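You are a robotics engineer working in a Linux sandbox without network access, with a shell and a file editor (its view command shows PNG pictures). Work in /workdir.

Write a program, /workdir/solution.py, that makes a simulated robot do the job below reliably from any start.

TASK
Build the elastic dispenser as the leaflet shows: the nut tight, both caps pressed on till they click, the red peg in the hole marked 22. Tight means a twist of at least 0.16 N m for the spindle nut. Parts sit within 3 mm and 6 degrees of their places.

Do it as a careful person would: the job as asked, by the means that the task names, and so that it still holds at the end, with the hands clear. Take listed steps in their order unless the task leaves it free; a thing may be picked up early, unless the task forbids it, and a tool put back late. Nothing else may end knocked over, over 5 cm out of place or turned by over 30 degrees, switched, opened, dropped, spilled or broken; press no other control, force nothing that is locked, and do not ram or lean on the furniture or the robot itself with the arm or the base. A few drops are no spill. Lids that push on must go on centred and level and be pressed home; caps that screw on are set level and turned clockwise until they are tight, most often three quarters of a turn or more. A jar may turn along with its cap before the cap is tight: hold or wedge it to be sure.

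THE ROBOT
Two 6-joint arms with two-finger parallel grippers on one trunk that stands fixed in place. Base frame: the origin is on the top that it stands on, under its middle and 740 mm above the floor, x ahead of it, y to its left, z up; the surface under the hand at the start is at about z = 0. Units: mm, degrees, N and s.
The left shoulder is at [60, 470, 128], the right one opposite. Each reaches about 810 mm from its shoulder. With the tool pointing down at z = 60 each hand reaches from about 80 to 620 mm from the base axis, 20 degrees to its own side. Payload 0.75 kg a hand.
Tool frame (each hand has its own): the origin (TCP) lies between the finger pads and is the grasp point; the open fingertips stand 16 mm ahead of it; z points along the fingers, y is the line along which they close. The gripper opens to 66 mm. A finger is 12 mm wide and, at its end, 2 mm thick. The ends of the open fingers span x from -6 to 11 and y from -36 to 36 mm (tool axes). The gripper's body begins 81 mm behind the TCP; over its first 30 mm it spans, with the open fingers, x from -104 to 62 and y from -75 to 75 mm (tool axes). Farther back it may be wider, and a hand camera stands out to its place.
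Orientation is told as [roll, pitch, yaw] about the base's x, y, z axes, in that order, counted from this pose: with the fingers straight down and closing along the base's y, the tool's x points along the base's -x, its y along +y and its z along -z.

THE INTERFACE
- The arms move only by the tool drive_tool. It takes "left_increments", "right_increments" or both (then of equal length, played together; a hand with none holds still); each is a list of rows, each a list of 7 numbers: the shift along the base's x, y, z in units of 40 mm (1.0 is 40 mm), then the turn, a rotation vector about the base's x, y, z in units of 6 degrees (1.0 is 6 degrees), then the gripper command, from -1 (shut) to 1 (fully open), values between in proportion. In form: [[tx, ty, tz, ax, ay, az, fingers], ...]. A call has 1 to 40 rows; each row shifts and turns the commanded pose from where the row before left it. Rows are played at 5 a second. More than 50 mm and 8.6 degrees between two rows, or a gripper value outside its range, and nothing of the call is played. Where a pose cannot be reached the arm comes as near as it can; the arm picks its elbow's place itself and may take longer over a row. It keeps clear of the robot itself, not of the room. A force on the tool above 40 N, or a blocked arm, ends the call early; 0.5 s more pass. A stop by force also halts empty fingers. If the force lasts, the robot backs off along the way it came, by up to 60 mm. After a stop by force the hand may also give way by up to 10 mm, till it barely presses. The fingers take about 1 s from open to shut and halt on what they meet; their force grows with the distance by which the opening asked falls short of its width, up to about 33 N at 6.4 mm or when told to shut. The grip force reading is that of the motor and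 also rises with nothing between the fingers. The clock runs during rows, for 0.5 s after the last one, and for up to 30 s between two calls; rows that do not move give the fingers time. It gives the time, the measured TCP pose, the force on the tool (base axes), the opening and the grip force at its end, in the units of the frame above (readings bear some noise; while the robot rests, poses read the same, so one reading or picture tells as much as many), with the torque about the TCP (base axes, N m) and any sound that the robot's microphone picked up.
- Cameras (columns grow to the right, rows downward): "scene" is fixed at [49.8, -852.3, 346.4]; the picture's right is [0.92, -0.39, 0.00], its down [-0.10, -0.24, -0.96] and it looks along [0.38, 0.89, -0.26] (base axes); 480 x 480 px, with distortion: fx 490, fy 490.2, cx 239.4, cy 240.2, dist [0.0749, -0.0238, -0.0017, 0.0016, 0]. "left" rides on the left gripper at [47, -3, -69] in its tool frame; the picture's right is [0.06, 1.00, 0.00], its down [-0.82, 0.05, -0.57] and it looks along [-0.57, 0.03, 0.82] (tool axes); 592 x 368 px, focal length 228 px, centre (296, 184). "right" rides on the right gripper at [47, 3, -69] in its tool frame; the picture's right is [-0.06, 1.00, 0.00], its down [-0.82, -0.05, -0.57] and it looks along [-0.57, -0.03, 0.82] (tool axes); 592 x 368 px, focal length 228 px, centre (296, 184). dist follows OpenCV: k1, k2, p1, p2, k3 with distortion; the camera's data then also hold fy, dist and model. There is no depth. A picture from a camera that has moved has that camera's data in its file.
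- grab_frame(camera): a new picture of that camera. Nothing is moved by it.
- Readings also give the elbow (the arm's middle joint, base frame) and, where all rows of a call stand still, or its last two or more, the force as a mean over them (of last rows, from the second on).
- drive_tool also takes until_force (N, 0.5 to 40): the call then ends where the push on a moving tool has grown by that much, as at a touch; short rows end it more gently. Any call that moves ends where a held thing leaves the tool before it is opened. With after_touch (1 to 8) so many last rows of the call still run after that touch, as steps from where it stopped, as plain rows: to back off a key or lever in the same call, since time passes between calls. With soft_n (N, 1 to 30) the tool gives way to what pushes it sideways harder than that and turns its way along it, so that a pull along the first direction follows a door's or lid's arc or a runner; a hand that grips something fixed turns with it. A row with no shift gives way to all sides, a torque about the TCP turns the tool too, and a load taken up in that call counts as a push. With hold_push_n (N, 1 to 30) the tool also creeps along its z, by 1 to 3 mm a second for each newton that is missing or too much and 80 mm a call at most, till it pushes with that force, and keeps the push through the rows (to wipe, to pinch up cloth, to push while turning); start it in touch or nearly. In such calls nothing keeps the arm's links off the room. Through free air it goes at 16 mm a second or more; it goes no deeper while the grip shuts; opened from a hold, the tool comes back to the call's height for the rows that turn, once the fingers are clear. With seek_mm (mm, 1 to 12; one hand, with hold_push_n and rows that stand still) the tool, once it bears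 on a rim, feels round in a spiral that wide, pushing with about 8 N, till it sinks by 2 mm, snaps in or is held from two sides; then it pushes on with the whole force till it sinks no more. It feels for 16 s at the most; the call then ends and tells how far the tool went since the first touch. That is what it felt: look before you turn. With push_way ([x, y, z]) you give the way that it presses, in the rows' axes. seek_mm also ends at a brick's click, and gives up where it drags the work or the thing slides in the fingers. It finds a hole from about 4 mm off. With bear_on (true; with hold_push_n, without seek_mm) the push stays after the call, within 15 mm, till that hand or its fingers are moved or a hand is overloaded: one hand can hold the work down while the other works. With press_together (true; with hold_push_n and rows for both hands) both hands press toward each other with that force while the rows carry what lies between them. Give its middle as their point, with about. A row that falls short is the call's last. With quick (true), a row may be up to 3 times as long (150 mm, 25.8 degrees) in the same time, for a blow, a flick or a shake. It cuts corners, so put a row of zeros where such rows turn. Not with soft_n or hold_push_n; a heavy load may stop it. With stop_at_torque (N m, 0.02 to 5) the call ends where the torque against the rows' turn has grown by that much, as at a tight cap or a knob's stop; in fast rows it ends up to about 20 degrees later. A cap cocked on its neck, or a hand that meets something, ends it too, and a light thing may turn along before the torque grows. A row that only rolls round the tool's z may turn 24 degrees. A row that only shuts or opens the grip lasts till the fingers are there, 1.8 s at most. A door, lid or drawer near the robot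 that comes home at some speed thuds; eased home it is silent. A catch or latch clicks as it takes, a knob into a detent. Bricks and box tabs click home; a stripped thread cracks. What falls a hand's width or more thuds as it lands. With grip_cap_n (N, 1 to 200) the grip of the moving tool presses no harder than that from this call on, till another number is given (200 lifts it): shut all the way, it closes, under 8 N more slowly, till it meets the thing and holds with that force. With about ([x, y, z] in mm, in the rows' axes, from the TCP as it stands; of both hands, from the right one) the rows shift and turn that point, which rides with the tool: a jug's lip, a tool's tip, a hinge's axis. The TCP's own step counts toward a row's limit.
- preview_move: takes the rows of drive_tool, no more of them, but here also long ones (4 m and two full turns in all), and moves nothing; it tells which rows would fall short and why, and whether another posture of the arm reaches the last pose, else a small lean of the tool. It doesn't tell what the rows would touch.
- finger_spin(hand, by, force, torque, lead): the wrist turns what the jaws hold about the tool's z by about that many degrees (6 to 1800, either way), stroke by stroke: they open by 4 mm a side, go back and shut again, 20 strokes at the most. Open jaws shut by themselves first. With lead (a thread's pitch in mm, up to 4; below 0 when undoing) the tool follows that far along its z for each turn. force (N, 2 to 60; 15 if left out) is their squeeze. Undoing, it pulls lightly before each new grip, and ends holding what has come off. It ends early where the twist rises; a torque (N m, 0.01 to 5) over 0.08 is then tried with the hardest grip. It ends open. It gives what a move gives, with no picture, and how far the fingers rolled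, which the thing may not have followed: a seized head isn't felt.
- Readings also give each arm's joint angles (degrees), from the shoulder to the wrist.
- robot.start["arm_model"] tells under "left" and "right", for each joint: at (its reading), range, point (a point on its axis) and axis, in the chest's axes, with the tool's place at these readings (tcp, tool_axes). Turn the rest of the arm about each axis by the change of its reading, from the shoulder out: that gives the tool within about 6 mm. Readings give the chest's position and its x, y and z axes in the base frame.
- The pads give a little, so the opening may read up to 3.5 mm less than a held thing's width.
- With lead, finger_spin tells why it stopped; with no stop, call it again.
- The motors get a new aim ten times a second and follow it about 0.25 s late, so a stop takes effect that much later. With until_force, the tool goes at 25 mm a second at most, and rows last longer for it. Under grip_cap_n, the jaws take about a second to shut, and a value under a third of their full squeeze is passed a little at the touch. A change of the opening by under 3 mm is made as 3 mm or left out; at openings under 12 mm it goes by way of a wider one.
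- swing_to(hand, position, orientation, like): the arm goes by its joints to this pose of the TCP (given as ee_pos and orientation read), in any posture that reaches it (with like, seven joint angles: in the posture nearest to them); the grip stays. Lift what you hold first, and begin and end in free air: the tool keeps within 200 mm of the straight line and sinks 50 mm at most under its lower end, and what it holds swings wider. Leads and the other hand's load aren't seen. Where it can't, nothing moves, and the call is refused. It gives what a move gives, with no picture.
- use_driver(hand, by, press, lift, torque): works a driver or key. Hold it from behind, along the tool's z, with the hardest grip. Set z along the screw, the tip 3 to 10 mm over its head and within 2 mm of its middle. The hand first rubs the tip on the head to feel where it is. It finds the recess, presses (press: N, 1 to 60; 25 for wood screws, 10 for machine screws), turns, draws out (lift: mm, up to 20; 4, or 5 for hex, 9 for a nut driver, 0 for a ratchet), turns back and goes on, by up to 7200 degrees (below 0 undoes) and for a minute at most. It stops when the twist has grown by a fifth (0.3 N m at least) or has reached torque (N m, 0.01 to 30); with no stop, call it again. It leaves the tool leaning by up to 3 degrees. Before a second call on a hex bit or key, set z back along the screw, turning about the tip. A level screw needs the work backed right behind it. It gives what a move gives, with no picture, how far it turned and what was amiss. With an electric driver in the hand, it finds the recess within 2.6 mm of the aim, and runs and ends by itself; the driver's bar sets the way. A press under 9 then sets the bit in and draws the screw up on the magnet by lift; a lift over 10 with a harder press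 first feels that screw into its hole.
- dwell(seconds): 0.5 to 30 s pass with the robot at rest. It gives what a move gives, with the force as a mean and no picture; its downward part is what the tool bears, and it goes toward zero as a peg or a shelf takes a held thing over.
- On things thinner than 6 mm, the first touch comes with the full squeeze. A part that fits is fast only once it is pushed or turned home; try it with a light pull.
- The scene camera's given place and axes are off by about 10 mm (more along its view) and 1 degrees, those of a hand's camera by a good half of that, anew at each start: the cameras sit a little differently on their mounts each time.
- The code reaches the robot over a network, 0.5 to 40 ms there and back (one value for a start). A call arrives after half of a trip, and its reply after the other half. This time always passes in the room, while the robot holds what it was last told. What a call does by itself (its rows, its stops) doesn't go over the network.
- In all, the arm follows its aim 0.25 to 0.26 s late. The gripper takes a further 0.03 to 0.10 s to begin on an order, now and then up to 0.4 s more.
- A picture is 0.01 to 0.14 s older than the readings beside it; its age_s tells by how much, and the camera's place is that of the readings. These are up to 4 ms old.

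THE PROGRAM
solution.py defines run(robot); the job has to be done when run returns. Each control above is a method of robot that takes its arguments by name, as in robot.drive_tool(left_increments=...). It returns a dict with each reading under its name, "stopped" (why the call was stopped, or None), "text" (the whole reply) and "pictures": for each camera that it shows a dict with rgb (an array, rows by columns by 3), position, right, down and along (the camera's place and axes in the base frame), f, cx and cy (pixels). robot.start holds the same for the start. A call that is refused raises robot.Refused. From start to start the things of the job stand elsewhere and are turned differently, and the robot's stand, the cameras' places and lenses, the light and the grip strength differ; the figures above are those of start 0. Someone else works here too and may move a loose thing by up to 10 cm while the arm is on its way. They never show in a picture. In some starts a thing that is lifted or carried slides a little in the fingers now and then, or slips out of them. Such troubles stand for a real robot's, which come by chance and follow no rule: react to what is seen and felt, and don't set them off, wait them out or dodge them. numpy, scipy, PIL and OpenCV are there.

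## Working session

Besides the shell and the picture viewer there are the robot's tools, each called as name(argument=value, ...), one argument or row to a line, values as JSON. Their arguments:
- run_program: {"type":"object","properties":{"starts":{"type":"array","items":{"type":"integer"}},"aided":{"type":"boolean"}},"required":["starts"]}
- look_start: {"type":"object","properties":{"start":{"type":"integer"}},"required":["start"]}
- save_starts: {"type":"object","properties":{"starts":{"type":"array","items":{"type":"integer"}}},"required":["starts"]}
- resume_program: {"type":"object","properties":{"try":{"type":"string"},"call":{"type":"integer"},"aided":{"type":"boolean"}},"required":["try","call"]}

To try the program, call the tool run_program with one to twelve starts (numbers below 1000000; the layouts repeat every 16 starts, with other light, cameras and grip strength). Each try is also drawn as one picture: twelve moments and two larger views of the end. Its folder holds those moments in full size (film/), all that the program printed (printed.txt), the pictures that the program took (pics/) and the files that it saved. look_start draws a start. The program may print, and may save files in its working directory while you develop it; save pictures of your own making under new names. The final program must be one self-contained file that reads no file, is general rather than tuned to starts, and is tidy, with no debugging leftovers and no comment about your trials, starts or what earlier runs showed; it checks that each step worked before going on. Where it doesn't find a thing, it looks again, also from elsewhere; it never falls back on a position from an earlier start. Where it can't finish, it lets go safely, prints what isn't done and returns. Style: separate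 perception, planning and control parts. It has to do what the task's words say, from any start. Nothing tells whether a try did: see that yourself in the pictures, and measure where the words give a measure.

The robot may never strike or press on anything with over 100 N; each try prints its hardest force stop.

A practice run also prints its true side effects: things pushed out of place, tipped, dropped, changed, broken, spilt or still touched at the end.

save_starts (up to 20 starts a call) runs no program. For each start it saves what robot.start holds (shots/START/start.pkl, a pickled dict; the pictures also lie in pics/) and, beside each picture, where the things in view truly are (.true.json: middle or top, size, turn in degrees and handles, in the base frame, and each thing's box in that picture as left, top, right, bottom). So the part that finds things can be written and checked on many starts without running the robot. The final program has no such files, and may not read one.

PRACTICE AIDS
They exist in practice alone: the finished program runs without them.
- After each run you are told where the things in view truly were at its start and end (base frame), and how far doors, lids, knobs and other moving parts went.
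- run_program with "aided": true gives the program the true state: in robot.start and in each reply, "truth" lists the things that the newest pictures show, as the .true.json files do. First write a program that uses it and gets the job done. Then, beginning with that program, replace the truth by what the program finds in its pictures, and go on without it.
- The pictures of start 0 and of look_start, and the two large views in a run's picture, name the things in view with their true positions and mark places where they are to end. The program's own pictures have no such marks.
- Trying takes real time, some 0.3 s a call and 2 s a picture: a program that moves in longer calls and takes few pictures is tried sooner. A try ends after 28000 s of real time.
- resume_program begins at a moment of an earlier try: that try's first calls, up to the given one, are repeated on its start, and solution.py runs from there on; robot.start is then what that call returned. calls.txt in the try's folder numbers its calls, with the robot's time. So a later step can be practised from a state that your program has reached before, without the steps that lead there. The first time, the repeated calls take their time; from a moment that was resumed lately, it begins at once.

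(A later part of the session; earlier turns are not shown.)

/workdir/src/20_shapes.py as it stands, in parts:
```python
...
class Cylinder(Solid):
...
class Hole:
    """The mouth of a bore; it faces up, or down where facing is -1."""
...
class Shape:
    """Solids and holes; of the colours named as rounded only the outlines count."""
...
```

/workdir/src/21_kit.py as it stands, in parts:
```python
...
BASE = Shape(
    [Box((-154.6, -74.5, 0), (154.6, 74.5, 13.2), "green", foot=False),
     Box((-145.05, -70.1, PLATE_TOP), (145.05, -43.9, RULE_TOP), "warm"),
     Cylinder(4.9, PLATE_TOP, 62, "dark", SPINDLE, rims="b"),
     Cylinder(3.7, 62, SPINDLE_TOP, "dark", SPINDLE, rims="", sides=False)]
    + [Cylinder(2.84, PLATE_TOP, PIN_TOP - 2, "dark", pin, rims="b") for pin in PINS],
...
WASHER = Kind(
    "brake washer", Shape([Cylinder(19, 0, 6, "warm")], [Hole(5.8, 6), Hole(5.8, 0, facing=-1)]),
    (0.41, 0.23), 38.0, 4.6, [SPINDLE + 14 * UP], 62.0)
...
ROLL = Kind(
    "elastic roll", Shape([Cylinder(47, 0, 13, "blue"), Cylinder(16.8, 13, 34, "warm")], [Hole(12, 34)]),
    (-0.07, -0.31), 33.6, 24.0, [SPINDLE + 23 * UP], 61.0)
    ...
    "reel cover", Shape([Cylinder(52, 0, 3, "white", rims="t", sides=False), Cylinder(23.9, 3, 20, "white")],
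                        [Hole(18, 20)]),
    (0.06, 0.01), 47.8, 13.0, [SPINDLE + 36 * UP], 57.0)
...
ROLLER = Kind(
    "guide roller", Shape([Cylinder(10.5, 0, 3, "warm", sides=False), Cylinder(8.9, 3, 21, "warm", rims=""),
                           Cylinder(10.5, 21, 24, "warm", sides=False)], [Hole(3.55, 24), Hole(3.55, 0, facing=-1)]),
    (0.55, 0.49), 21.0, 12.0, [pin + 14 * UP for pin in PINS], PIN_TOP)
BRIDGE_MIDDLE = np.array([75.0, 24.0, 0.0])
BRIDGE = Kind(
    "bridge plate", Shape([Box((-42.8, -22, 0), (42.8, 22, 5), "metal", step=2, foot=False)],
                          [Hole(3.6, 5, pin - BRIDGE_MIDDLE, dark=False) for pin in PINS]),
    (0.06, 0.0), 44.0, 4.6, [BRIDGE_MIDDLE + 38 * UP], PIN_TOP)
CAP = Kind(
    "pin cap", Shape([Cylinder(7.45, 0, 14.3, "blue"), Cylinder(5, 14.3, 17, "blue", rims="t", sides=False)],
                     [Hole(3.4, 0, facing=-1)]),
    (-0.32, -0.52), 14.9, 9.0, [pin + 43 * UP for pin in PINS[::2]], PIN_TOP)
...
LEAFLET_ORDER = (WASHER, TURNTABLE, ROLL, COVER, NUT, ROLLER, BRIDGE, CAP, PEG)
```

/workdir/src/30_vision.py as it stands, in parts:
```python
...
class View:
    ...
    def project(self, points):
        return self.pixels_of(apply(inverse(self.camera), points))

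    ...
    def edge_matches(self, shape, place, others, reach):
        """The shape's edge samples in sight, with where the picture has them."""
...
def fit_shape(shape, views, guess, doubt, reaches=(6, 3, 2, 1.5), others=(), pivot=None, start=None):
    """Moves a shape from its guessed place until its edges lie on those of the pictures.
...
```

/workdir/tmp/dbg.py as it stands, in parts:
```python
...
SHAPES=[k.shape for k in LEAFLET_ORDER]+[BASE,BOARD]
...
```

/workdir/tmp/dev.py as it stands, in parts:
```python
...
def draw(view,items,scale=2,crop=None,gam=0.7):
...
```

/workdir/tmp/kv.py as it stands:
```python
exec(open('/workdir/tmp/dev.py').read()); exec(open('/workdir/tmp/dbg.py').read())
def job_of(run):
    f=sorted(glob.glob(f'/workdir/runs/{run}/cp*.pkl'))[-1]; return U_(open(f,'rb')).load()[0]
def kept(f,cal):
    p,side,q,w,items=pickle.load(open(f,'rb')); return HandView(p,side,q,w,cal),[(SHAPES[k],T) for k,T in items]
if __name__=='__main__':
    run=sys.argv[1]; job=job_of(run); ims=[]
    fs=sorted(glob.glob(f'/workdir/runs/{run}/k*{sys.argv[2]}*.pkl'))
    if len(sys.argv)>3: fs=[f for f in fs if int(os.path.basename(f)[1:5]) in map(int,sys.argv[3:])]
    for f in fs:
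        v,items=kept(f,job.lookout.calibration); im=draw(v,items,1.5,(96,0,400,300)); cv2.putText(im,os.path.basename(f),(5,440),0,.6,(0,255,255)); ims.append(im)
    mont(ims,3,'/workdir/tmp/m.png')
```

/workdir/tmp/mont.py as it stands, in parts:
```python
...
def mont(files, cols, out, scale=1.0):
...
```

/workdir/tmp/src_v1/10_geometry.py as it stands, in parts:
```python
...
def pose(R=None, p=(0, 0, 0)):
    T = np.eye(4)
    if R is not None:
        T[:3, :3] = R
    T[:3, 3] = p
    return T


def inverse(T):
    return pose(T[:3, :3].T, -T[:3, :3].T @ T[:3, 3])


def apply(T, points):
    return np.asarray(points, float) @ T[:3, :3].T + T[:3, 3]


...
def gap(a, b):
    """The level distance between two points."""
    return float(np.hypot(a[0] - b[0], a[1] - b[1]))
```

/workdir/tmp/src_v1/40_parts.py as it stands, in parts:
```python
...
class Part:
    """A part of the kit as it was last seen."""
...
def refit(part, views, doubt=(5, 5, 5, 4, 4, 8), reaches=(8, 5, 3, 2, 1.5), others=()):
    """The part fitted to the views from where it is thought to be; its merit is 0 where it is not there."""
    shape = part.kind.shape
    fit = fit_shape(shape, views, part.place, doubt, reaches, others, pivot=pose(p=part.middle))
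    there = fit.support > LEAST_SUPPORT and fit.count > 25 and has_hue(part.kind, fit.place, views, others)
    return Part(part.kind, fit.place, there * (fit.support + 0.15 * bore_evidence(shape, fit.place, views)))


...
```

```bash
cd /workdir; grep -v "lower\|  q6\|  push" runs/023_start0/dbg.txt | cut -c1-150 | sed -n '1,400p' | awk '/fasten spindle/{p=1} p' | head -130
```

```text
320 == fasten spindle nut  clock 583.2 cpu 113
334 stroke h 9.1 m1.06 off [ 0.   0.2 -1. ] lean 1.0 F[ 0. -1.  0.] w39.7 idle 0.02
335   turned off [ 0.8  0.6 -1.5] F[ 2. -0.  0.] T0.05
342 stroke h 7.9 m1.08 off [ 0.1  0.  -0.8] lean 0.9 F[ 0. -0.  1.] w37.8 idle 0.01
343   turned off [ 0.8  0.4 -1. ] F[ 1. -2. -0.] T0.05
350 stroke h 6.9 m1.07 off [-0.3 -0.4 -0.7] lean 0.9 F[ 2. -2. -1.] w39.0 idle 0.02
351   turned off [-0.4  0.7 -1.2] F[ 2. -3.  1.] T0.07
358 stroke h 6.1 m1.10 off [0.3 0.  0. ] lean 0.3 F[ 2. -3. -0.] w39.8 idle -0.01
359   turned off [-0.4  0.6 -0.6] F[ 1. -1. -0.] T0.06
366 stroke h 5.2 m1.07 off [0.2 0.1 1.1] lean 0.2 F[ 1. -2.  2.] w40.8 idle 0.03
367   turned off [-0.2  0.6  0.5] F[ 1. -2.  0.] T0.06
374 stroke h 4.2 m1.07 off [0.1 0.8 1.4] lean 0.5 F[ 1. -2.  0.] w40.2 idle 0.02
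375   turned off [-0.8  0.8  0.8] F[ 1. -2. -0.] T0.02
382 stroke h 3.2 m1.06 off [ 0.2 -0.1  2.8] lean 0.4 F[ 2. -1.  1.] w38.1 idle 0.02
385   turned off [0.5 0.4 2. ] F[ 1. -1. -1.] T0.07
392 stroke h 2.3 m1.04 off [-0.4  0.4  3.7] lean 0.5 F[ 0. -0. -0.] w38.7 idle 0.07
467   turned off [0.2 0.6 3.2] F[ 1. -3. -0.] T0.56
473 base s0.83 n651 moved [-2.4  1.4  0. ] 1.0
473 seat nut[365 116  83]t0m0.73 [-0.3  0.1  1.3]
473 == guide roller  clock 759.2 cpu 116
478 inspect roller[ 481 -125   24]t3m0.78
478 plan right final True tilt 8 cost 1.5
481 above roller[ 480 -126   26]t2m0.97 moved [-0.1 -0.9  1.6] arm [ 0.8  1.  36. ]
487 at grasp [-0.5  0.1 -0.1]
488 width 18.7 force 33.5
492   in fingers s0.89 n71 turn[-0.  -1.3 -0. ] shift[ 0.2  0.1 -1.1]
492   base near s0.92 n275 d[-0.8  2.5  0.3]
492 hover [-0.3 -4.2 50. ] lean 1.0 yaw 0.0
495   in fingers s0.90 n71 turn[ 0.  -0.2  0. ] shift[ 0.   0.  -0.1]
495   base near s0.90 n273 d[-0.8  2.7  0.3]
495 hover [-0.8 -0.8 48.9] lean 0.1 yaw -0.0
495 == hover guide roller  clock 791.9 cpu 120
502 entered 7.4 [-0.   1.1 42.4] F[-2. -2. -1.]
505   in fingers s0.89 n70 turn[ 0.1  0.4 -0. ] shift[0.1 0.  0. ]
505   base near s0.94 n283 d[-1.1  2.4  0.1]
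505 hover [ 1.5 -3.6 52.3] lean 0.6 yaw 0.0
505 == hover guide roller  clock 801.1 cpu 121
512 entered 7.6 [ 0.3  2.1 42.6] F[-0. -0.  1.]
515   in fingers s0.87 n69 turn[ 0.   0.3 -0. ] shift[ 0.1 -0.  -0.1]
515   base near s0.94 n284 d[-0.8  2.5  0.2]
515 hover [ 0.3 -3.7 52.8] lean 0.5 yaw -0.0
515 == hover guide roller  clock 810.3 cpu 121
521 entered -0.3 [ 0.1 -1.4 34.7] F[ 0. -0.  2.]
531 down 2.1 [ 0.2 -1.2  2.7] F[ 0. -3.  0.]
537 base s0.81 n714 moved [-0.5  2.5 -0. ] -0.1
537 seat None None
537 TROUBLE the guide roller is not down on its seat
565 base s0.62 n1246 moved [ 0.4  0.2 -0. ] -0.4
565 stock plate[ 261 -232   27]t1m0.97 roller[ 489 -168   24]t2m1.10 roller[423 211  24]t4m0.89 roller[ 242 -476   26]t96m0.51 cap[ 326 -239   18]t0m0
569 base s0.80 n767 moved [-0.8 -1.6  0. ] 0.4
569 seat roller[364 -18  39]t0m0.81 [-0.5  0.1  0.8]
569 == guide roller  clock 906.1 cpu 145
574 inspect roller[ 490 -168   25]t0m0.84
574 plan right final True tilt 0 cost 1.2
577 above roller[ 489 -168   27]t1m1.05 moved [-1.1 -0.3  2. ] arm [-0.4 -0.2 29.7]
583 at grasp [ 1.5 -0.5 -0.9]
584 width 18.6 force 32.7
588   in fingers s0.78 n62 turn[-0.  -1.3 -0. ] shift[ 0.   0.  -0.2]
588   base near s0.85 n303 d[0.1 1.3 0.3]
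588 hover [-0.1 -1.7 51. ] lean 1.1 yaw -0.0
588 == hover guide roller  clock 937.6 cpu 149
592 entered 0.7 [-0.2 -0.3 35.7] F[ 1. -0.  6.]
602 down 2.3 [-0.  -1.3  3.1] F[-2. -2. -1.]
608 base s0.72 n671 moved [0.2 1.4 0. ] 0.1
608 seat roller[387 -46  39]t1m0.76 [-0.2 -0.5  1.4]
608 == guide roller  clock 961.7 cpu 150
613 inspect roller[422 211  27]t1m0.88
613 plan left final True tilt 16 cost 5.5
616 above roller[421 213  28]t1m1.10 moved [-1.2  2.2  1.8] arm [ 0.1  0.5 30.6]
621 at grasp [-0.1  0.1 -1. ]
622 width 19.0 force 32.8
626   in fingers s0.95 n81 turn[ 0.3 -1.8 -0.2] shift[ 0.2 -0.1  0.4]
626   base near s0.97 n221 d[-0.6 -2.2  0.1]
626 hover [ 0.8  4.8 43.7] lean 1.2 yaw -0.0
626 TROUBLE the guide roller cannot be seated as it lies in the fingers
629   in fingers s0.98 n83 turn[ 0.2 -1.8 -0.1] shift[ 0.1 -0.1  0.5]
664 base s0.78 n1948 moved [0.2 0.  0. ] -0.3
664 stock plate[ 261 -232   24]t1m0.96 roller[423 212  25]t3m0.93 cap[ 326 -238   20]t0m0.90 cap[ 320 -335   20]t1m0.88 peg[526  77  33]t2m0.85
668 base s0.86 n777 moved [-0.   0.2  0. ] 0.1
668 seat None None
673 inspect roller[423 211  26]t1m0.85
673 plan left final True tilt 16 cost 5.4
676 above roller[421 213  28]t1m1.10 moved [-1.4  1.8  2.4] arm [-1.3  0.4 28.9]
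681 at grasp [-0.2 -0.5 -0.4]
682 width 18.6 force 33.1
686   in fingers s0.94 n79 turn[ 0.  -0.9 -0. ] shift[ 0.1 -0.1 -0. ]
686   base near s0.96 n162 d[-0.5 -2.   0.3]
686 hover [ 0.6  1.5 51.2] lean 0.8 yaw -0.0
686 == hover guide roller  clock 1099.1 cpu 174
696 entered 4.9 [-1.1  0.5 40. ] F[ 0. -2.  6.]
699   in fingers s0.90 n76 turn[ 0.1  2.2 -0. ] shift[0.4 0.1 0.1]
699   base near s0.97 n217 d[-0.6 -2.5  0.2]
699 hover [-0.2  2.3 40.9] lean 2.7 yaw 0.0
702   in fingers s0.92 n77 turn[ 0.1  0.  -0.1] shift[ 0. -0. -0.]
702   base near s0.98 n224 d[-0.9 -2.1 -0.2]
702 hover [ 1.   0.9 43.6] lean 0.5 yaw 0.0
702 == hover guide roller  clock 1116.5 cpu 174
706 entered -4.0 [-0.5  1.4 31. ] F[ 3. -6. -0.]
716 down 1.2 [-0.1  2.   4. ] F[-1.  3.  1.]
723 base s0.82 n770 moved [-0.3  0.   0. ] -0.0
723 seat roller[367 -77  39]t1m0.80 [0.2 0.3 1. ]
723 == bridge plate  clock 1145.5 cpu 175
727 inspect plate[ 262 -232   27]t1m0.98
727 plan right final True tilt 1 cost 2.7
730 above plate[ 262 -232   27]t0m0.95 moved [ 0.1 -0.1 -0.7] arm [-0.6 -0.6 19.2]
734 at grasp [-0.   0.2 -0.1]
735 width 43.4 force 32.8
739   in fingers s0.99 n177 turn[ 0.3 -0.   0. ] shift[ 0.3 -0.2 -0.5]
739   base near s0.99 n257 d[-0.  -0.2  0.5]
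739 hover [-0.9  0.9 30.9] lean 0.4 yaw 0.3
739 == hover bridge plate  clock 1171.9 cpu 177
745 entered -0.3 [-0.   0.4 10.7] F[0. 1. 0.]
747 down -0.1 [-0.4  0.2  0.6] F[-0.  0.  1.]
753 base s0.89 n711 moved [ 0.2 -0.4  0. ] 0.0
753 seat plate[376 -47  52]t0m0.88 [-0.4 -0.4 -0.1]
753 == pin cap  clock 1189.5 cpu 178
757 inspect cap[ 327 -238   21]t0m0.92
757 plan right final True tilt 8 cost 2.5
760 above cap[ 326 -239   21]t0m0.92 moved [-0.3 -0.1 -0.5] arm [-0.9 -0.1 24.3]
765 at grasp [-0.4  0.6 -0.7]
766 width 13.4 force 33.4
770   in fingers s0.97 n38 turn[-0.1  0.   0. ] shift[-0.7 -0.1  0.3]
770   base near s0.89 n239 d[0.1 0.2 0.2]
770 hover [ 0.8 -0.3 20.7] lean 0.4 yaw -0.0
770 == hover pin cap  clock 1215.8 cpu 180
774 entered 0.6 [ 0.1 -0.2  6.6] F[0. 1. 1.]
779 down 1.0 [0.6 0.8 1.9] F[-2. -2.  2.]
785 base s0.90 n554 moved [0.  0.1 0. ] -0.0
785 seat cap[365 -17  67]t0m0.94 [-0.   0.4  3.1]
785 == fasten pin cap  clock 1233.9 cpu 181
```

```bash
cd /workdir && for n in 0 22; do grep "  q6" runs/023_start$n/dbg.txt | tail -16| cut -c1-60 | paste - - ; done; grep "  push" runs/023_start0/dbg.txt | head -24
```

```text
452   q6 -72.5 cmd -72.8 twist 0.27 w37.9	453   q6 -73.3 cmd -73.8 twist 0.22 w37.9
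454   q6 -74.2 cmd -74.8 twist 0.24 w37.9	455   q6 -75.1 cmd -75.8 twist 0.27 w37.9
456   q6 -76.5 cmd -76.8 twist 0.28 w37.9	457   q6 -77.3 cmd -77.8 twist 0.27 w37.9
458   q6 -78.1 cmd -78.8 twist 0.26 w37.9	459   q6 -79.3 cmd -79.8 twist 0.35 w37.9
460   q6 -80.2 cmd -80.8 twist 0.32 w37.9	461   q6 -81.4 cmd -81.8 twist 0.28 w37.9
462   q6 -82.0 cmd -82.8 twist 0.36 w37.9	463   q6 -83.2 cmd -83.8 twist 0.31 w37.9
464   q6 -84.3 cmd -84.8 twist 0.28 w37.9	465   q6 -84.9 cmd -85.8 twist 0.30 w37.9
466   q6 -86.3 cmd -86.8 twist 0.29 w37.9	467   q6 -87.0 cmd -87.8 twist 0.54 w37.9
469   q6 -129.8 cmd -130.1 twist 0.33 w34.1	470   q6 -130.9 cmd -131.1 twist 0.18 w33.6
471   q6 -131.5 cmd -132.1 twist 0.35 w33.5	472   q6 -132.4 cmd -133.1 twist 0.35 w33.5
473   q6 -133.8 cmd -134.1 twist 0.30 w33.1	474   q6 -134.6 cmd -135.1 twist 0.25 w32.8
524   q6 135.5 cmd 135.3 twist 0.21 w38.1	525   q6 134.6 cmd 134.3 twist 0.26 w38.0
526   q6 133.6 cmd 133.3 twist 0.34 w38.0	527   q6 132.7 cmd 132.3 twist 0.36 w38.0
528   q6 131.8 cmd 131.3 twist 0.39 w38.1	529   q6 131.0 cmd 130.3 twist 0.47 w38.2
530   q6 130.2 cmd 129.3 twist 0.49 w38.2	531   q6 129.1 cmd 128.3 twist 0.48 w38.4
532   q6 127.9 cmd 127.3 twist 0.40 w38.7	533   q6 126.9 cmd 126.3 twist 0.52 w38.8
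795   push [ 0.9  1.5 -0.5] lean 0.4 F[2. 0. 1.] clicks 0
796   push [ 0.8  1.4 -1.4] lean 0.5 F[1. 2. 9.] clicks 0
797   push [ 0.5  0.9 -2.3] lean 0.7 F[3. 3. 8.] clicks 0
798   push [ 0.5  0.9 -2.4] lean 0.7 F[0. 2. 8.] clicks 0
799   push [ 0.5  0.8 -2.4] lean 0.7 F[ 1.  2. 12.] clicks 0
800   push [ 0.4  0.8 -2.3] lean 0.6 F[ 1.  3. 12.] clicks 0
801   push [ 0.4  0.8 -2.4] lean 0.4 F[-0.  2. 14.] clicks 0
802   push [ 0.4  0.8 -2.4] lean 0.4 F[ 1.  2. 17.] clicks 0
803   push [ 0.4  0.8 -2.3] lean 0.6 F[ 2.  4. 19.] clicks 0
804   push [ 0.4  0.8 -2.4] lean 0.5 F[ 1.  1. 19.] clicks 0
805   push [ 0.4  0.8 -2.4] lean 0.4 F[ 0.  0. 21.] clicks 0
806   push [ 0.4  0.8 -2.3] lean 0.4 F[-1. -0. 22.] clicks 0
807   push [ 0.4  0.8 -2.4] lean 0.4 F[ 2.  3. 28.] clicks 0
808   push [ 0.4  0.8 -2.3] lean 0.4 F[-3. -2. 26.] clicks 0
809   push [ 0.4  0.8 -2.4] lean 0.4 F[ 0.  2. 32.] clicks 0
810   push [ 0.4  0.8 -2.4] lean 0.5 F[-1. -1. 33.] clicks 0
811   push [ 0.4  0.8 -2.4] lean 0.5 F[-2.  0. 34.] clicks 0
857   push [ 0.1  0.2 -2.2] lean 0.1 F[-0.  0.  4.] clicks 0
858   push [ 0.1  0.6 -2.4] lean 0.3 F[1. 0. 9.] clicks 0
859   push [-0.2  0.1 -3.1] lean 0.4 F[ 0.  0. 13.] clicks 0
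860   push [-0.2  0.2 -3.1] lean 0.4 F[-1. -2. 13.] clicks 0
861   push [-0.1  0.3 -3. ] lean 0.3 F[-4. -5. 15.] clicks 0
862   push [-0.1  0.3 -3. ] lean 0.3 F[-1. -3. 19.] clicks 0
863   push [-0.2  0.3 -3. ] lean 0.4 F[-2. -4. 21.] clicks 0
```

```bash
cd /workdir && for n in 0 22; do grep "  q6" runs/023_start$n/dbg.txt | awk '{printf "%s:%s ", $3,$7} END{print ""}' | cut -c1-1500; grep "!" runs/023_start$n/dbg.txt | cut -c1-200; done; grep -v "lower\|  q6\|  push" runs/023_start0/dbg.txt | cut -c1-130 | awk '/^785 == fasten/{p=1} p' | grep -v "stock\|base " | head -30; grep "lower" runs/023_start0/dbg.txt | awk '$1>=496 && $1<=531 || $1>=770 && $1<=795' | cut -c1-50 | paste - - -
```

```text
-135.0:0.04 -139.8:0.05 100.6:0.02 96.0:0.06 94.9:0.03 90.2:0.04 85.1:0.03 79.8:0.01 75.0:0.04 70.0:0.03 65.1:0.04 59.9:0.06 59.2:0.06 57.9:0.04 52.9:0.05 47.7:0.02 43.1:0.02 37.9:0.04 33.2:0.09 31.8:0.02 26.9:0.04 22.1:0.02 16.6:0.00 12.1:0.05 7.0:0.07 6.3:0.02 1.0:0.07 0.4:0.08 -1.0:0.05 -6.0:0.09 -6.9:0.06 -8.0:0.07 -9.0:0.07 -10.2:0.03 -15.1:0.06 -16.0:0.08 -17.1:0.01 -22.1:0.04 -26.7:0.08 -28.2:0.03 -32.9:0.07 -34.2:0.03 -38.7:0.05 -43.9:0.07 -45.1:0.04 -49.8:0.06 -50.9:0.06 -51.9:0.02 -56.9:0.10 -57.4:0.04 -62.5:0.12 -63.5:0.16 -65.0:0.15 -65.3:0.15 -66.4:0.14 -67.9:0.16 -68.7:0.20 -69.6:0.17 -70.4:0.17 -71.5:0.18 -72.5:0.27 -73.3:0.22 -74.2:0.24 -75.1:0.27 -76.5:0.28 -77.3:0.27 -78.1:0.26 -79.3:0.35 -80.2:0.32 -81.4:0.28 -82.0:0.36 -83.2:0.31 -84.3:0.28 -84.9:0.30 -86.3:0.29 -87.0:0.54 
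797    !drive_tool None ['heard: snap']
859    !drive_tool None ['heard: snap']
936    !drive_tool stopped in row 1 (right hand): the force on the tool passed its limit at 41 N (the readings are from after the []
1059    !drive_tool stopped in row 1 (right hand): the force on the tool passed its limit at 40 N (the readings are from after the []
26.3:0.00 21.2:-0.02 16.1:-0.02 10.8:-0.01 6.0:0.00 0.9:0.02 -3.9:0.02 -9.0:0.01 -13.9:-0.01 -19.0:0.01 -24.1:0.01 -28.9:0.00 -34.0:0.01 -38.8:0.02 -44.0:0.03 -48.7:0.06 -50.0:0.04 -55.0:0.02 -59.9:0.04 -65.0:0.04 -69.9:0.04 -74.9:0.09 -75.9:0.04 -81.1:0.02 -85.8:-0.02 -90.8:0.02 -95.7:0.01 -100.7:0.01 -105.7:0.04 -111.0:0.02 -115.8:0.05 -120.8:0.05 -126.0:0.02 -130.9:0.02 -136.0:0.00 -141.2:0.03 135.7:0.02 130.4:0.01 125.2:0.01 120.4:0.04 115.4:-0.02 110.1:0.03 105.4:0.03 100.1:-0.01 95.1:0.03 90.1:0.05 85.1:0.02 80.4:0.01 75.3:0.02 70.5:0.00 65.0:0.06 64.2:0.03 59.3:0.05 54.2:0.03 49.3:0.00 44.0:0.00 39.3:0.04 34.1:0.06 32.9:0.02 28.0:0.05 22.8:0.04 18.1:0.02 12.8:0.04 7.9:0.05 2.5:0.00 -2.1:0.04 -7.1:0.06 -8.2:0.07 -9.3:0.01 -14.1:0.02 -19.2:0.02 -24.2:0.03 -29.0:0.04 -34.1:0.05 -39.2:0.05 -44.2:0.03 -49.4:-0.01 -53.9:0.02 -59.2:0.03 -64.0:0.09 -64.7:0.08 -66.1:0.06 -66.9:0.10 -68.3:0.07 -69.0:0.09 -69.9:0.11 -71.1:0.11 -71.8:0.10 -73.0:0.15 -73.7:0.14 -75.0:0.18 -75.7:0.18 -76.7:0.19 -77.5:0.18 -78.6:0.19 -79.4:0.17 -80.7:0.24 -81.5:0.20 -82.5:0.23 -83.4:0.26 -84.4:0.28 -85.7:0.28 -86.8:0.24 -87.7:0.29 -88.5:0.29 -89.9:0.31 -90.6:0.29 -91.7:0.33 -92.5:0.28 -93.7:0.34 -94.6:0.33 -95.8:0.34 -96.5:0.37 -97.5:0.45 -98.2:0.47 -99.3:0.50 -100.1:0.49 -101.1:0.50 -102.3:0.46 -103.2:0.45 -104.2:0.46 -105.5:0.41 -106.1:0.44 -107.4:0.42 -108.3:0.42 -110.0:-0.02 -115.1:-0.01 -120.2:0.02 -124.9:0.27 -125.6:0.25 -126.5:0.20 -127.7:0.28 -128.5:0.29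 -129.8:0.33 -130.9:0.18 -131.5:0.35 -1
475    !drive_tool stopped in row 1 (left hand): the held thing left the tool; the commanded pose is now the measured one []
793    !drive_tool None ['heard: snap']
855    !drive_tool None ['heard: snap']
947    !drive_tool stopped in row 1 (right hand): the force on the tool passed its limit at 42 N (the readings are from after the []
785 == fasten pin cap  clock 1233.9 cpu 181
788 press right lean 0 cap[364 -17  67]t0m0.95 moved [-0.2 -0.  -0.1]
794 == press pin cap  clock 1244.6 cpu 182
797    !drive_tool None ['heard: snap']
818 seat cap[364 -17  65]t0m0.94 [-0.1  0.4  1.2]
818 == pin cap  clock 1268.6 cpu 182
822 inspect cap[ 321 -335   21]t0m0.92
822 plan right final True tilt 0 cost 2.2
825 above cap[ 320 -334   21]t0m0.95 moved [-0.2  0.2 -0.4] arm [-0.1 -0.3 26. ]
830 at grasp [-0.6  0.2 -0.1]
831 width 14.1 force 33.1
835   in fingers s0.81 n34 turn[ 0.1  0.5 -0. ] shift[ 0.1 -0.   0.1]
835 hover [ 0.2 -0.2 19.7] lean 0.8 yaw -0.0
835 == hover pin cap  clock 1296.2 cpu 185
839 entered 0.7 [0.1 0.1 6.7] F[-0.  0.  1.]
840 down 0.7 [0.1 0.  1.4] F[1. 0. 2.]
846 seat cap[367 -77  67]t0m0.89 [0.3 0.4 3. ]
846 == fasten pin cap  clock 1310.0 cpu 185
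849 press right lean 0 cap[367 -78  66]t0m0.95 moved [-0.3 -0.5 -0.1]
856 == press pin cap  clock 1321.0 cpu 186
859    !drive_tool None ['heard: snap']
877 seat cap[367 -77  66]t0m0.77 [-0.   0.7  2.4]
877 TROUBLE the pin cap is not down on its seat
910 seat cap[367 -77  66]t1m0.88 [0.  0.2 2.7]
910 == fasten pin cap  clock 1400.5 cpu 197
913 press right lean 0 cap[367 -77  66]t0m0.95 moved [-0.2 -0.4 -0.2]
921 == press pin cap  clock 1412.3 cpu 198
936    !drive_tool stopped in row 1 (right hand): the force on the tool passed its limit at 41 N (the readings are from after the 
936 TROUBLE the right arm was stopped: stopped in row 1 (right hand): the force on the tool passed its limit at 41 N (the readings
969 seat cap[367 -77  66]t0m0.87 [-0.1  0.2  2.9]
496   lower [-0.4  0.1 12. ] F[1. 0. 1.]	497   lower [-0.6  0.4  8.9] F[1. 0. 1.]	498   lower [0.  1.  7.4] F[0. 0. 9.]
499   lower [0.  1.1 7.4] F[-0.  0. 12.]	500   lower [0.  1.1 7.4] F[-2. -3. 10.]	501   lower [0.  1.1 7.4] F[-3. -3. 13.]
506   lower [ 0.4 -1.  13.3] F[-1.  0.  0.]	507   lower [ 0.5 -0.1 10.6] F[-0.  0.  1.]	508   lower [0. 0. 8.] F[1. 0. 5.]
509   lower [0.6 0.9 7.6] F[ 0.  0. 11.]	510   lower [0.6 1.1 7.6] F[-1. -1. 12.]	511   lower [0.7 1.2 7.6] F[ 0. -1. 13.]
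516   lower [ 0.8 -0.9 12.8] F[ 2.  1. -0.]	517   lower [-1.1  0.7 10.9] F[-1. -0.  0.]	518   lower [-0.3  0.7  7.6] F[1. 1. 1.]
519   lower [ 0.8 -1.1  4.1] F[ 0. -0.  1.]	520   lower [ 0.6 -0.7  1.3] F[ 0. -1.  1.]	521   lower [ 0.5 -0.7 -0.3] F[ 0. -0.  2.]
522   lower [ 0.3 -1.7 27.8] F[ 0. -1.  2.]	523   lower [-0.  -1.9 21.6] F[ 0. -1.  1.]	524   lower [ 0.1 -1.8 15.6] F[-0. -1.  2.]
525   lower [-0.1 -1.8 10. ] F[ 0. -1.  1.]	526   lower [-0.3 -1.8  3.3] F[ 0. -0.  1.]	527   lower [-0.3 -1.6  2.2] F[-0. -1.  7.]
528   lower [-0.2 -1.6  2.2] F[-1. -4. 10.]	529   lower [-0.1 -1.5  2.1] F[-2. -4. 13.]	530   lower [ 0.  -1.3  2.1] F[-2. -6. 14.]
771   lower [ 0.8 -0.2 11.3] F[-0.  0.  2.]	772   lower [-0.1 -0.3  8. ] F[-1.  0.  0.]	773   lower [0.4 0.2 4.8] F[-0.  1.  2.]
774   lower [ 0.1 -0.2  0.6] F[0. 1. 1.]	775   lower [-0.   0.1  1.3] F[-1. -1.  2.]	776   lower [0.4 0.4 1.3] F[0. 0. 6.]
777   lower [0.5 0.7 1.2] F[-0. -1.  9.]	778   lower [0.6 0.9 1. ] F[-1. -2.  9.]	790   lower [ 0.2 -0.2 14.1] F[ 1. -0.  0.]
791   lower [-0.2  0.1 10.6] F[0. 1. 1.]	792   lower [ 0.6 -0.3  5.8] F[1. 1. 1.]	793   lower [-0.  -0.7  1.3] F[1. 1. 1.]
794   lower [-0.6 -0.9 -0.7] F[-3. -2. -0.]		
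```

```bash
cd /workdir && export OMP_NUM_THREADS=1 OPENBLAS_NUM_THREADS=1 && python - <<'E'
__name__='x'
exec(open('/workdir/tmp/kv.py').read())
job=job_of('023_start0'); ims=[]
for c,tag in ((495,'sight'),(686,'sight')):
    v,items=kept(f'runs/023_start0/k{c:04d}_{tag}.pkl',job.lookout.calibration); ims.append(draw(v,items,1.5))
    ims.append(draw(v,items,5,(208,70,176,110)))
mont(ims,2,'tmp/m.png')
E
```

```text
(no output)
```

View /workdir/tmp/m.png

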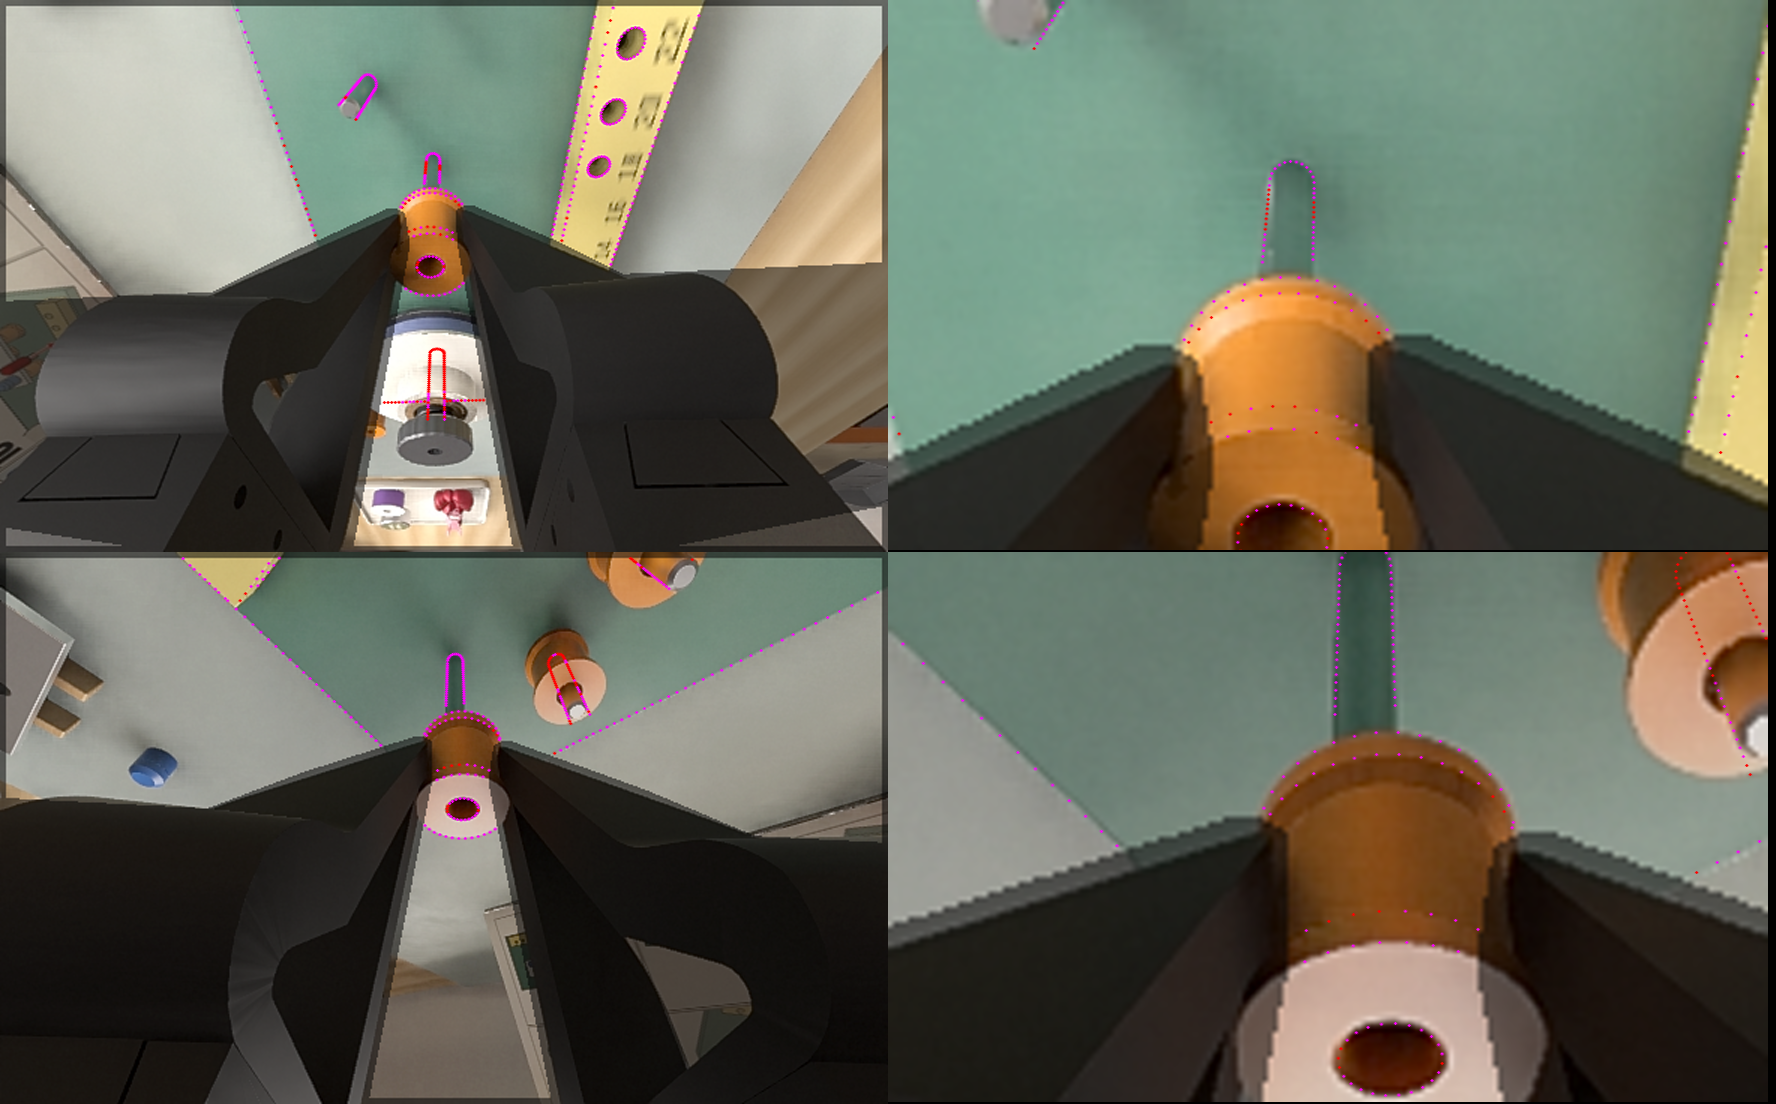

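```bash
cd /workdir && export OMP_NUM_THREADS=1 OPENBLAS_NUM_THREADS=1 && sed -i 's/f"k{DBG\[.calls.\]:04d}_{tag}.pkl"/f"k{DBG['"'calls'"']:04d}_{tag}{DBG['"'kept'"']}.pkl"/' tmp/dbg.py && grep -n "_{tag}" tmp/dbg.py | cut -c1-60,200-300; cat > tmp/rf2.py <<'E'
__name__='x'
exec(open('/workdir/tmp/kv.py').read())
STEPS=[(k,s) for k in LEAFLET_ORDER for s in k.seats]
acc={}
for run in sys.argv[1:]:
  job=job_of(run)
  for f in sorted(glob.glob(f'/workdir/runs/{run}/k*seat*.pkl')):
    v,items=kept(f,job.lookout.calibration); sh,T=items[0]; B=items[1][1]; kind=LEAFLET_ORDER[SHAPES.index(sh)]
    loc=apply(inverse(B),T[:3,3]); n=min((k for k,(kk,s) in enumerate(STEPS) if kk is kind),key=lambda k:gap(STEPS[k][1],loc))
    oth=[(k.shape,B@pose(p=s)) for k,s in STEPS[:n+1]]
    b=fit_shape(BASE,[v],B,(3,3,3,.5,.5,.5),(6,3,2,1.5),oth,pivot=B@pose(p=STEPS[n][1]))
    for j,(k,s) in enumerate(STEPS[:n+1]):
        if j<n and k not in(ROLLER,CAP): continue
        if k is ROLLER and n>7: continue
        oth=[(kk.shape,b.place@pose(p=ss)) for i,(kk,ss) in enumerate(STEPS[:n+1]) if i!=j]+[(BASE,b.place)]
        ft=fit_shape(k.shape,[v],b.place@pose(p=s),(2,2,.01,.1,.1,.1),(5,3,2,2),oth); fz=fit_shape(k.shape,[v],b.place@pose(p=s),(2,2,9,.1,.1,.1),(5,3,2,2),oth)
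        if ft.count<25: continue
        acc.setdefault((k.name,'off'),[]).append(np.r_[apply(inverse(b.place),ft.place[:3,3])[:2]-s[:2],apply(inverse(b.place),fz.place[:3,3])-s,b.place[2,3]-12])
        m=v.edge_matches(k.shape,ft.place,oth,2.5); px=v.project(apply(ft.place,m.points)); e=((m.pixels-px)*m.normals).sum(1)*np.linalg.norm(apply(ft.place,m.points)-v.camera[:3,3],axis=1)/v.focal*.97
        for p,x,t in zip(m.points,e,m.trust):
            if t>.2 and k is not BRIDGE: acc.setdefault((k.name,round(np.hypot(*p[:2]),1),round(p[2],1) if any(abs(p[2]-z)<.01 for so in k.shape.solids for z in(so.low,so.high)) else -1),[]).append(x)
for k in sorted(acc,key=str):
    a=np.array(acc[k]); print(k,len(a),np.median(a,0).round(2),(1.48*np.median(np.abs(a-np.median(a,0)),0)).round(2))
E
python tmp/rf2.py 023_start0 023_start22; grep -h "down\|entered" runs/023_start22/dbg.txt | cut -c1-60 | paste - -
```

```text
23:    pickle.dump((dict((k,view.picture[k]) for k in('rgb',l",'wb'))
('brake washer', 'off') 2 [ 0.2 -0.1  0.1  0.7 -3.3  0.3] [0.2 0.9 0.  0.9 0.  0.1]
('brake washer', np.float64(19.0), -1) 16 -0.56 0.34
('brake washer', np.float64(19.0), np.float64(0.0)) 59 -0.15 0.34
('brake washer', np.float64(19.0), np.float64(6.0)) 132 -0.35 0.23
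('brake washer', np.float64(5.8), np.float64(6.0)) 20 0.45 0.21
('bridge plate', 'off') 2 [ 0.2 -0.5  0.2 -0.3 -0.7 -0.2] [0.9 0.1 0.8 0.1 0.2 0.2]
('elastic roll', 'off') 2 [-0.9  0.3 -0.9  0.3 -0.2  0.5] [1.5 0.1 1.5 0.1 0.5 0.3]
('elastic roll', np.float64(12.0), np.float64(34.0)) 42 0.56 0.2
('elastic roll', np.float64(16.8), -1) 56 -0.47 0.46
('elastic roll', np.float64(16.8), np.float64(13.0)) 57 0.15 0.27
('elastic roll', np.float64(16.8), np.float64(34.0)) 136 0.03 0.31
('elastic roll', np.float64(47.0), np.float64(0.0)) 45 -0.35 0.26
('elastic roll', np.float64(47.0), np.float64(13.0)) 228 -0.08 0.36
('guide roller', 'off') 16 [ 0.1 -0.3  0.8 -1.9  4.3  0.5] [0.3 0.3 0.6 0.6 1.1 0.3]
('guide roller', np.float64(10.5), np.float64(0.0)) 291 -0.23 0.61
('guide roller', np.float64(10.5), np.float64(21.0)) 296 -0.63 0.5
('guide roller', np.float64(10.5), np.float64(24.0)) 565 0.45 0.23
('guide roller', np.float64(10.5), np.float64(3.0)) 365 0.45 0.27
('guide roller', np.float64(3.5), np.float64(24.0)) 16 0.36 0.15
('guide roller', np.float64(3.6), np.float64(24.0)) 177 0.35 0.18
('guide roller', np.float64(8.9), -1) 107 0.07 1.02
('pin cap', 'off') 36 [-0.2  0.5 -0.1  0.4  0.1  0.6] [0.2 0.1 0.2 0.2 0.4 0.6]
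('pin cap', np.float64(5.0), np.float64(17.0)) 817 0.05 0.24
('pin cap', np.float64(7.4), -1) 599 -0.02 0.09
('pin cap', np.float64(7.4), np.float64(0.0)) 485 0.01 0.11
('pin cap', np.float64(7.4), np.float64(14.3)) 988 -0.0 0.13
('pin cap', np.float64(7.5), -1) 36 -0.02 0.05
('reel cover', 'off') 2 [ 0.5 -0.7  0.5 -0.6 -0.5  0.2] [0.8 0.9 0.8 0.8 0.4 0.1]
('reel cover', np.float64(18.0), np.float64(20.0)) 144 0.43 0.32
('reel cover', np.float64(23.9), -1) 44 -0.37 0.24
('reel cover', np.float64(23.9), np.float64(20.0)) 162 -0.21 0.27
('reel cover', np.float64(23.9), np.float64(3.0)) 64 -0.1 0.48
('reel cover', np.float64(52.0), np.float64(3.0)) 222 -0.15 0.2
('spindle nut', 'off') 6 [-0.1  0.3 -0.1  0.2  0.1  0.6] [0.2 0.2 0.1 0.4 5.6 0.1]
('spindle nut', np.float64(20.6), -1) 72 -0.05 0.24
('spindle nut', np.float64(20.6), np.float64(16.0)) 398 0.08 0.38
('spindle nut', np.float64(20.6), np.float64(6.0)) 183 0.02 0.87
('spindle nut', np.float64(4.2), np.float64(16.0)) 122 0.08 0.6
('turntable', 'off') 2 [-0.1 -0.  -0.1  0.  -0.2  0.6] [0.8 0.4 0.8 0.5 0.4 0.1]
('turntable', np.float64(10.9), -1) 100 -0.08 0.24
('turntable', np.float64(10.9), np.float64(3.0)) 41 -0.06 0.14
('turntable', np.float64(10.9), np.float64(41.0)) 69 -0.2 0.46
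('turntable', np.float64(5.9), np.float64(41.0)) 32 0.2 0.4
('turntable', np.float64(52.0), np.float64(3.0)) 209 -0.02 0.32
80 entered 0.4 [ 0.3 -0.4 42.4] F[-1.  1.  0.]	88 down -1.4 [ 0.7 -0.7 -0.7] F[ 2. -2.  2.]
121 entered -1.0 [ 0.3 -0.5 35. ] F[-0.  1.  1.]	127 down 0.2 [0.3 0.5 0.9] F[-1.  0.  1.]
159 entered -0.7 [ 0.   1.1 31.3] F[-1.  0.  0.]	165 down -0.2 [0.1 1.4 0.5] F[ 0. -1.  3.]
202 entered 0.1 [-0.5  0.  15.1] F[ 0. -0.  1.]	206 down 0.4 [-0.5 -0.2  1.1] F[0. 2. 2.]
258 entered 0.2 [ 0.5 -0.1  9.7] F[ 0. -0.  1.]	259 down 0.1 [0.3 0.6 8.1] F[ 0. -0.  6.]
566 entered -0.4 [ 0.2  0.4 34.6] F[ 2.  2. 10.]	572 down -1.2 [ 0.7 -1.1 -0.5] F[1. 4. 4.]
578 TROUBLE the guide roller is not down on its seat	632 entered -0.5 [-0.2 -0.4 34.5] F[ 1. -2.  3.]
638 down 25.7 [ 1.  -3.3 26.4] F[-0.  2.  2.]	670 entered 5.8 [ 0.2  0.5 40.6] F[-2. -1.  1.]
686 entered -0.5 [ 1.1  1.4 34.5] F[-1. -3. 16.]	691 down -0.9 [ 1.3  1.3 -0.2] F[5. 4. 2.]
719 entered -0.9 [-0.4 -0.5 10.1] F[1. 2. 1.]	722 down -1.5 [-0.3 -0.4 -0.8] F[1. 1. 1.]
790 entered -1.7 [ 0.2 -0.3  4.3] F[-0. -0.  0.]	793 down -0.3 [ 0.5 -0.   0.4] F[-1. -2. 12.]
851 entered 0.7 [0.  0.3 6.7] F[ 1. -0.  1.]	855 down 0.2 [0.1 0.1 0.9] F[-2. -2. 13.]
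891 TROUBLE the pin cap is not down on its seat	1010 TROUBLE the pin cap is not down on its seat
1075 TROUBLE the pin cap is not down on its seat	1140 TROUBLE the pin cap is not down on its seat
```

```bash
cd /workdir && export OMP_NUM_THREADS=1 OPENBLAS_NUM_THREADS=1 && python - <<'E'
def sub(f,a,b,n=1):
    s=open(f).read(); assert s.count(a)>=1,(f,a); open(f,'w').write(s.replace(a,b,n))
f='src/21_kit.py'
sub(f,'''Shape([Cylinder(10.5, 0, 3, "warm", sides=False), Cylinder(8.9, 3, 21, "warm", rims=""),
                           Cylinder(10.5, 21, 24, "warm", sides=False)], [Hole(3.55, 24), Hole(3.55, 0, facing=-1)]),
    (0.55, 0.49), 21.0''','''Shape([Cylinder(10.95, 0, 2, "warm", sides=False), Cylinder(8.9, 2, 22, "warm", rims=""),
                           Cylinder(10.95, 22, 24, "warm", sides=False)], [Hole(3.9, 24), Hole(3.9, 0, facing=-1)]),
    (0.55, 0.49), 21.9''')
sub(f,'Cylinder(19, 0, 6, "warm")], [Hole(5.8, 6), Hole(5.8, 0, facing=-1)]','Cylinder(18.85, 0, 6, "warm")], [Hole(6.1, 6), Hole(6.1, 0, facing=-1)]')
sub(f,'Hole(12, 34)','Hole(12.4, 34)'); sub(f,'Hole(18, 20)','Hole(18.3, 20)')
E
python tmp/rf2.py 023_start0 023_start22 | grep "roller\|washer"; python - <<'E'
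__name__='x'
exec(open('/workdir/tmp/kv.py').read())
ims=[]
for run,c,tag in (('023_start0',723,'seat'),('023_start22',578,'seat'),('023_start22',697,'seat')):
    job=job_of(run)
    v,items=kept(f'runs/{run}/k{c:04d}_{tag}.pkl',job.lookout.calibration); p=refit(Part(ROLLER,items[0][1]),[v],(2,2,2,.2,.2,.2)); px=v.project(p.middle); print(p.merit)
    ims.append(draw(v,[(ROLLER.shape,p.place)],7,(px[0]-40,px[1]-35,80,70)))
mont(ims,3,'tmp/m.png')
E
```

```text
('brake washer', 'off') 2 [ 0.1 -0.2  0.1  0.3 -2.   0.3] [0.  0.9 0.  1.  0.2 0.1]
('brake washer', np.float64(18.8), -1) 16 -0.39 0.16
('brake washer', np.float64(18.8), np.float64(0.0)) 54 -0.04 0.39
('brake washer', np.float64(18.8), np.float64(6.0)) 122 -0.21 0.14
('brake washer', np.float64(18.9), np.float64(0.0)) 5 -0.32 0.58
('brake washer', np.float64(18.9), np.float64(6.0)) 10 -0.25 0.22
('brake washer', np.float64(6.1), np.float64(6.0)) 26 0.18 0.21
('guide roller', 'off') 16 [ 0.1  0.1 -0.1  0.4 -0.7  0.5] [0.3 0.3 0.4 0.3 0.7 0.3]
('guide roller', np.float64(10.9), np.float64(0.0)) 27 -0.32 0.6
('guide roller', np.float64(10.9), np.float64(2.0)) 38 0.02 0.39
('guide roller', np.float64(10.9), np.float64(22.0)) 27 -0.38 0.19
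('guide roller', np.float64(10.9), np.float64(24.0)) 57 0.03 0.14
('guide roller', np.float64(11.0), np.float64(0.0)) 292 -0.37 0.54
('guide roller', np.float64(11.0), np.float64(2.0)) 368 0.05 0.23
('guide roller', np.float64(11.0), np.float64(22.0)) 302 -0.43 0.29
('guide roller', np.float64(11.0), np.float64(24.0)) 567 0.05 0.16
('guide roller', np.float64(3.9), np.float64(24.0)) 212 0.28 0.11
('guide roller', np.float64(8.9), -1) 109 0.29 1.04
1.1272727332331918
1.0388888948493533
1.1121212180816766
```

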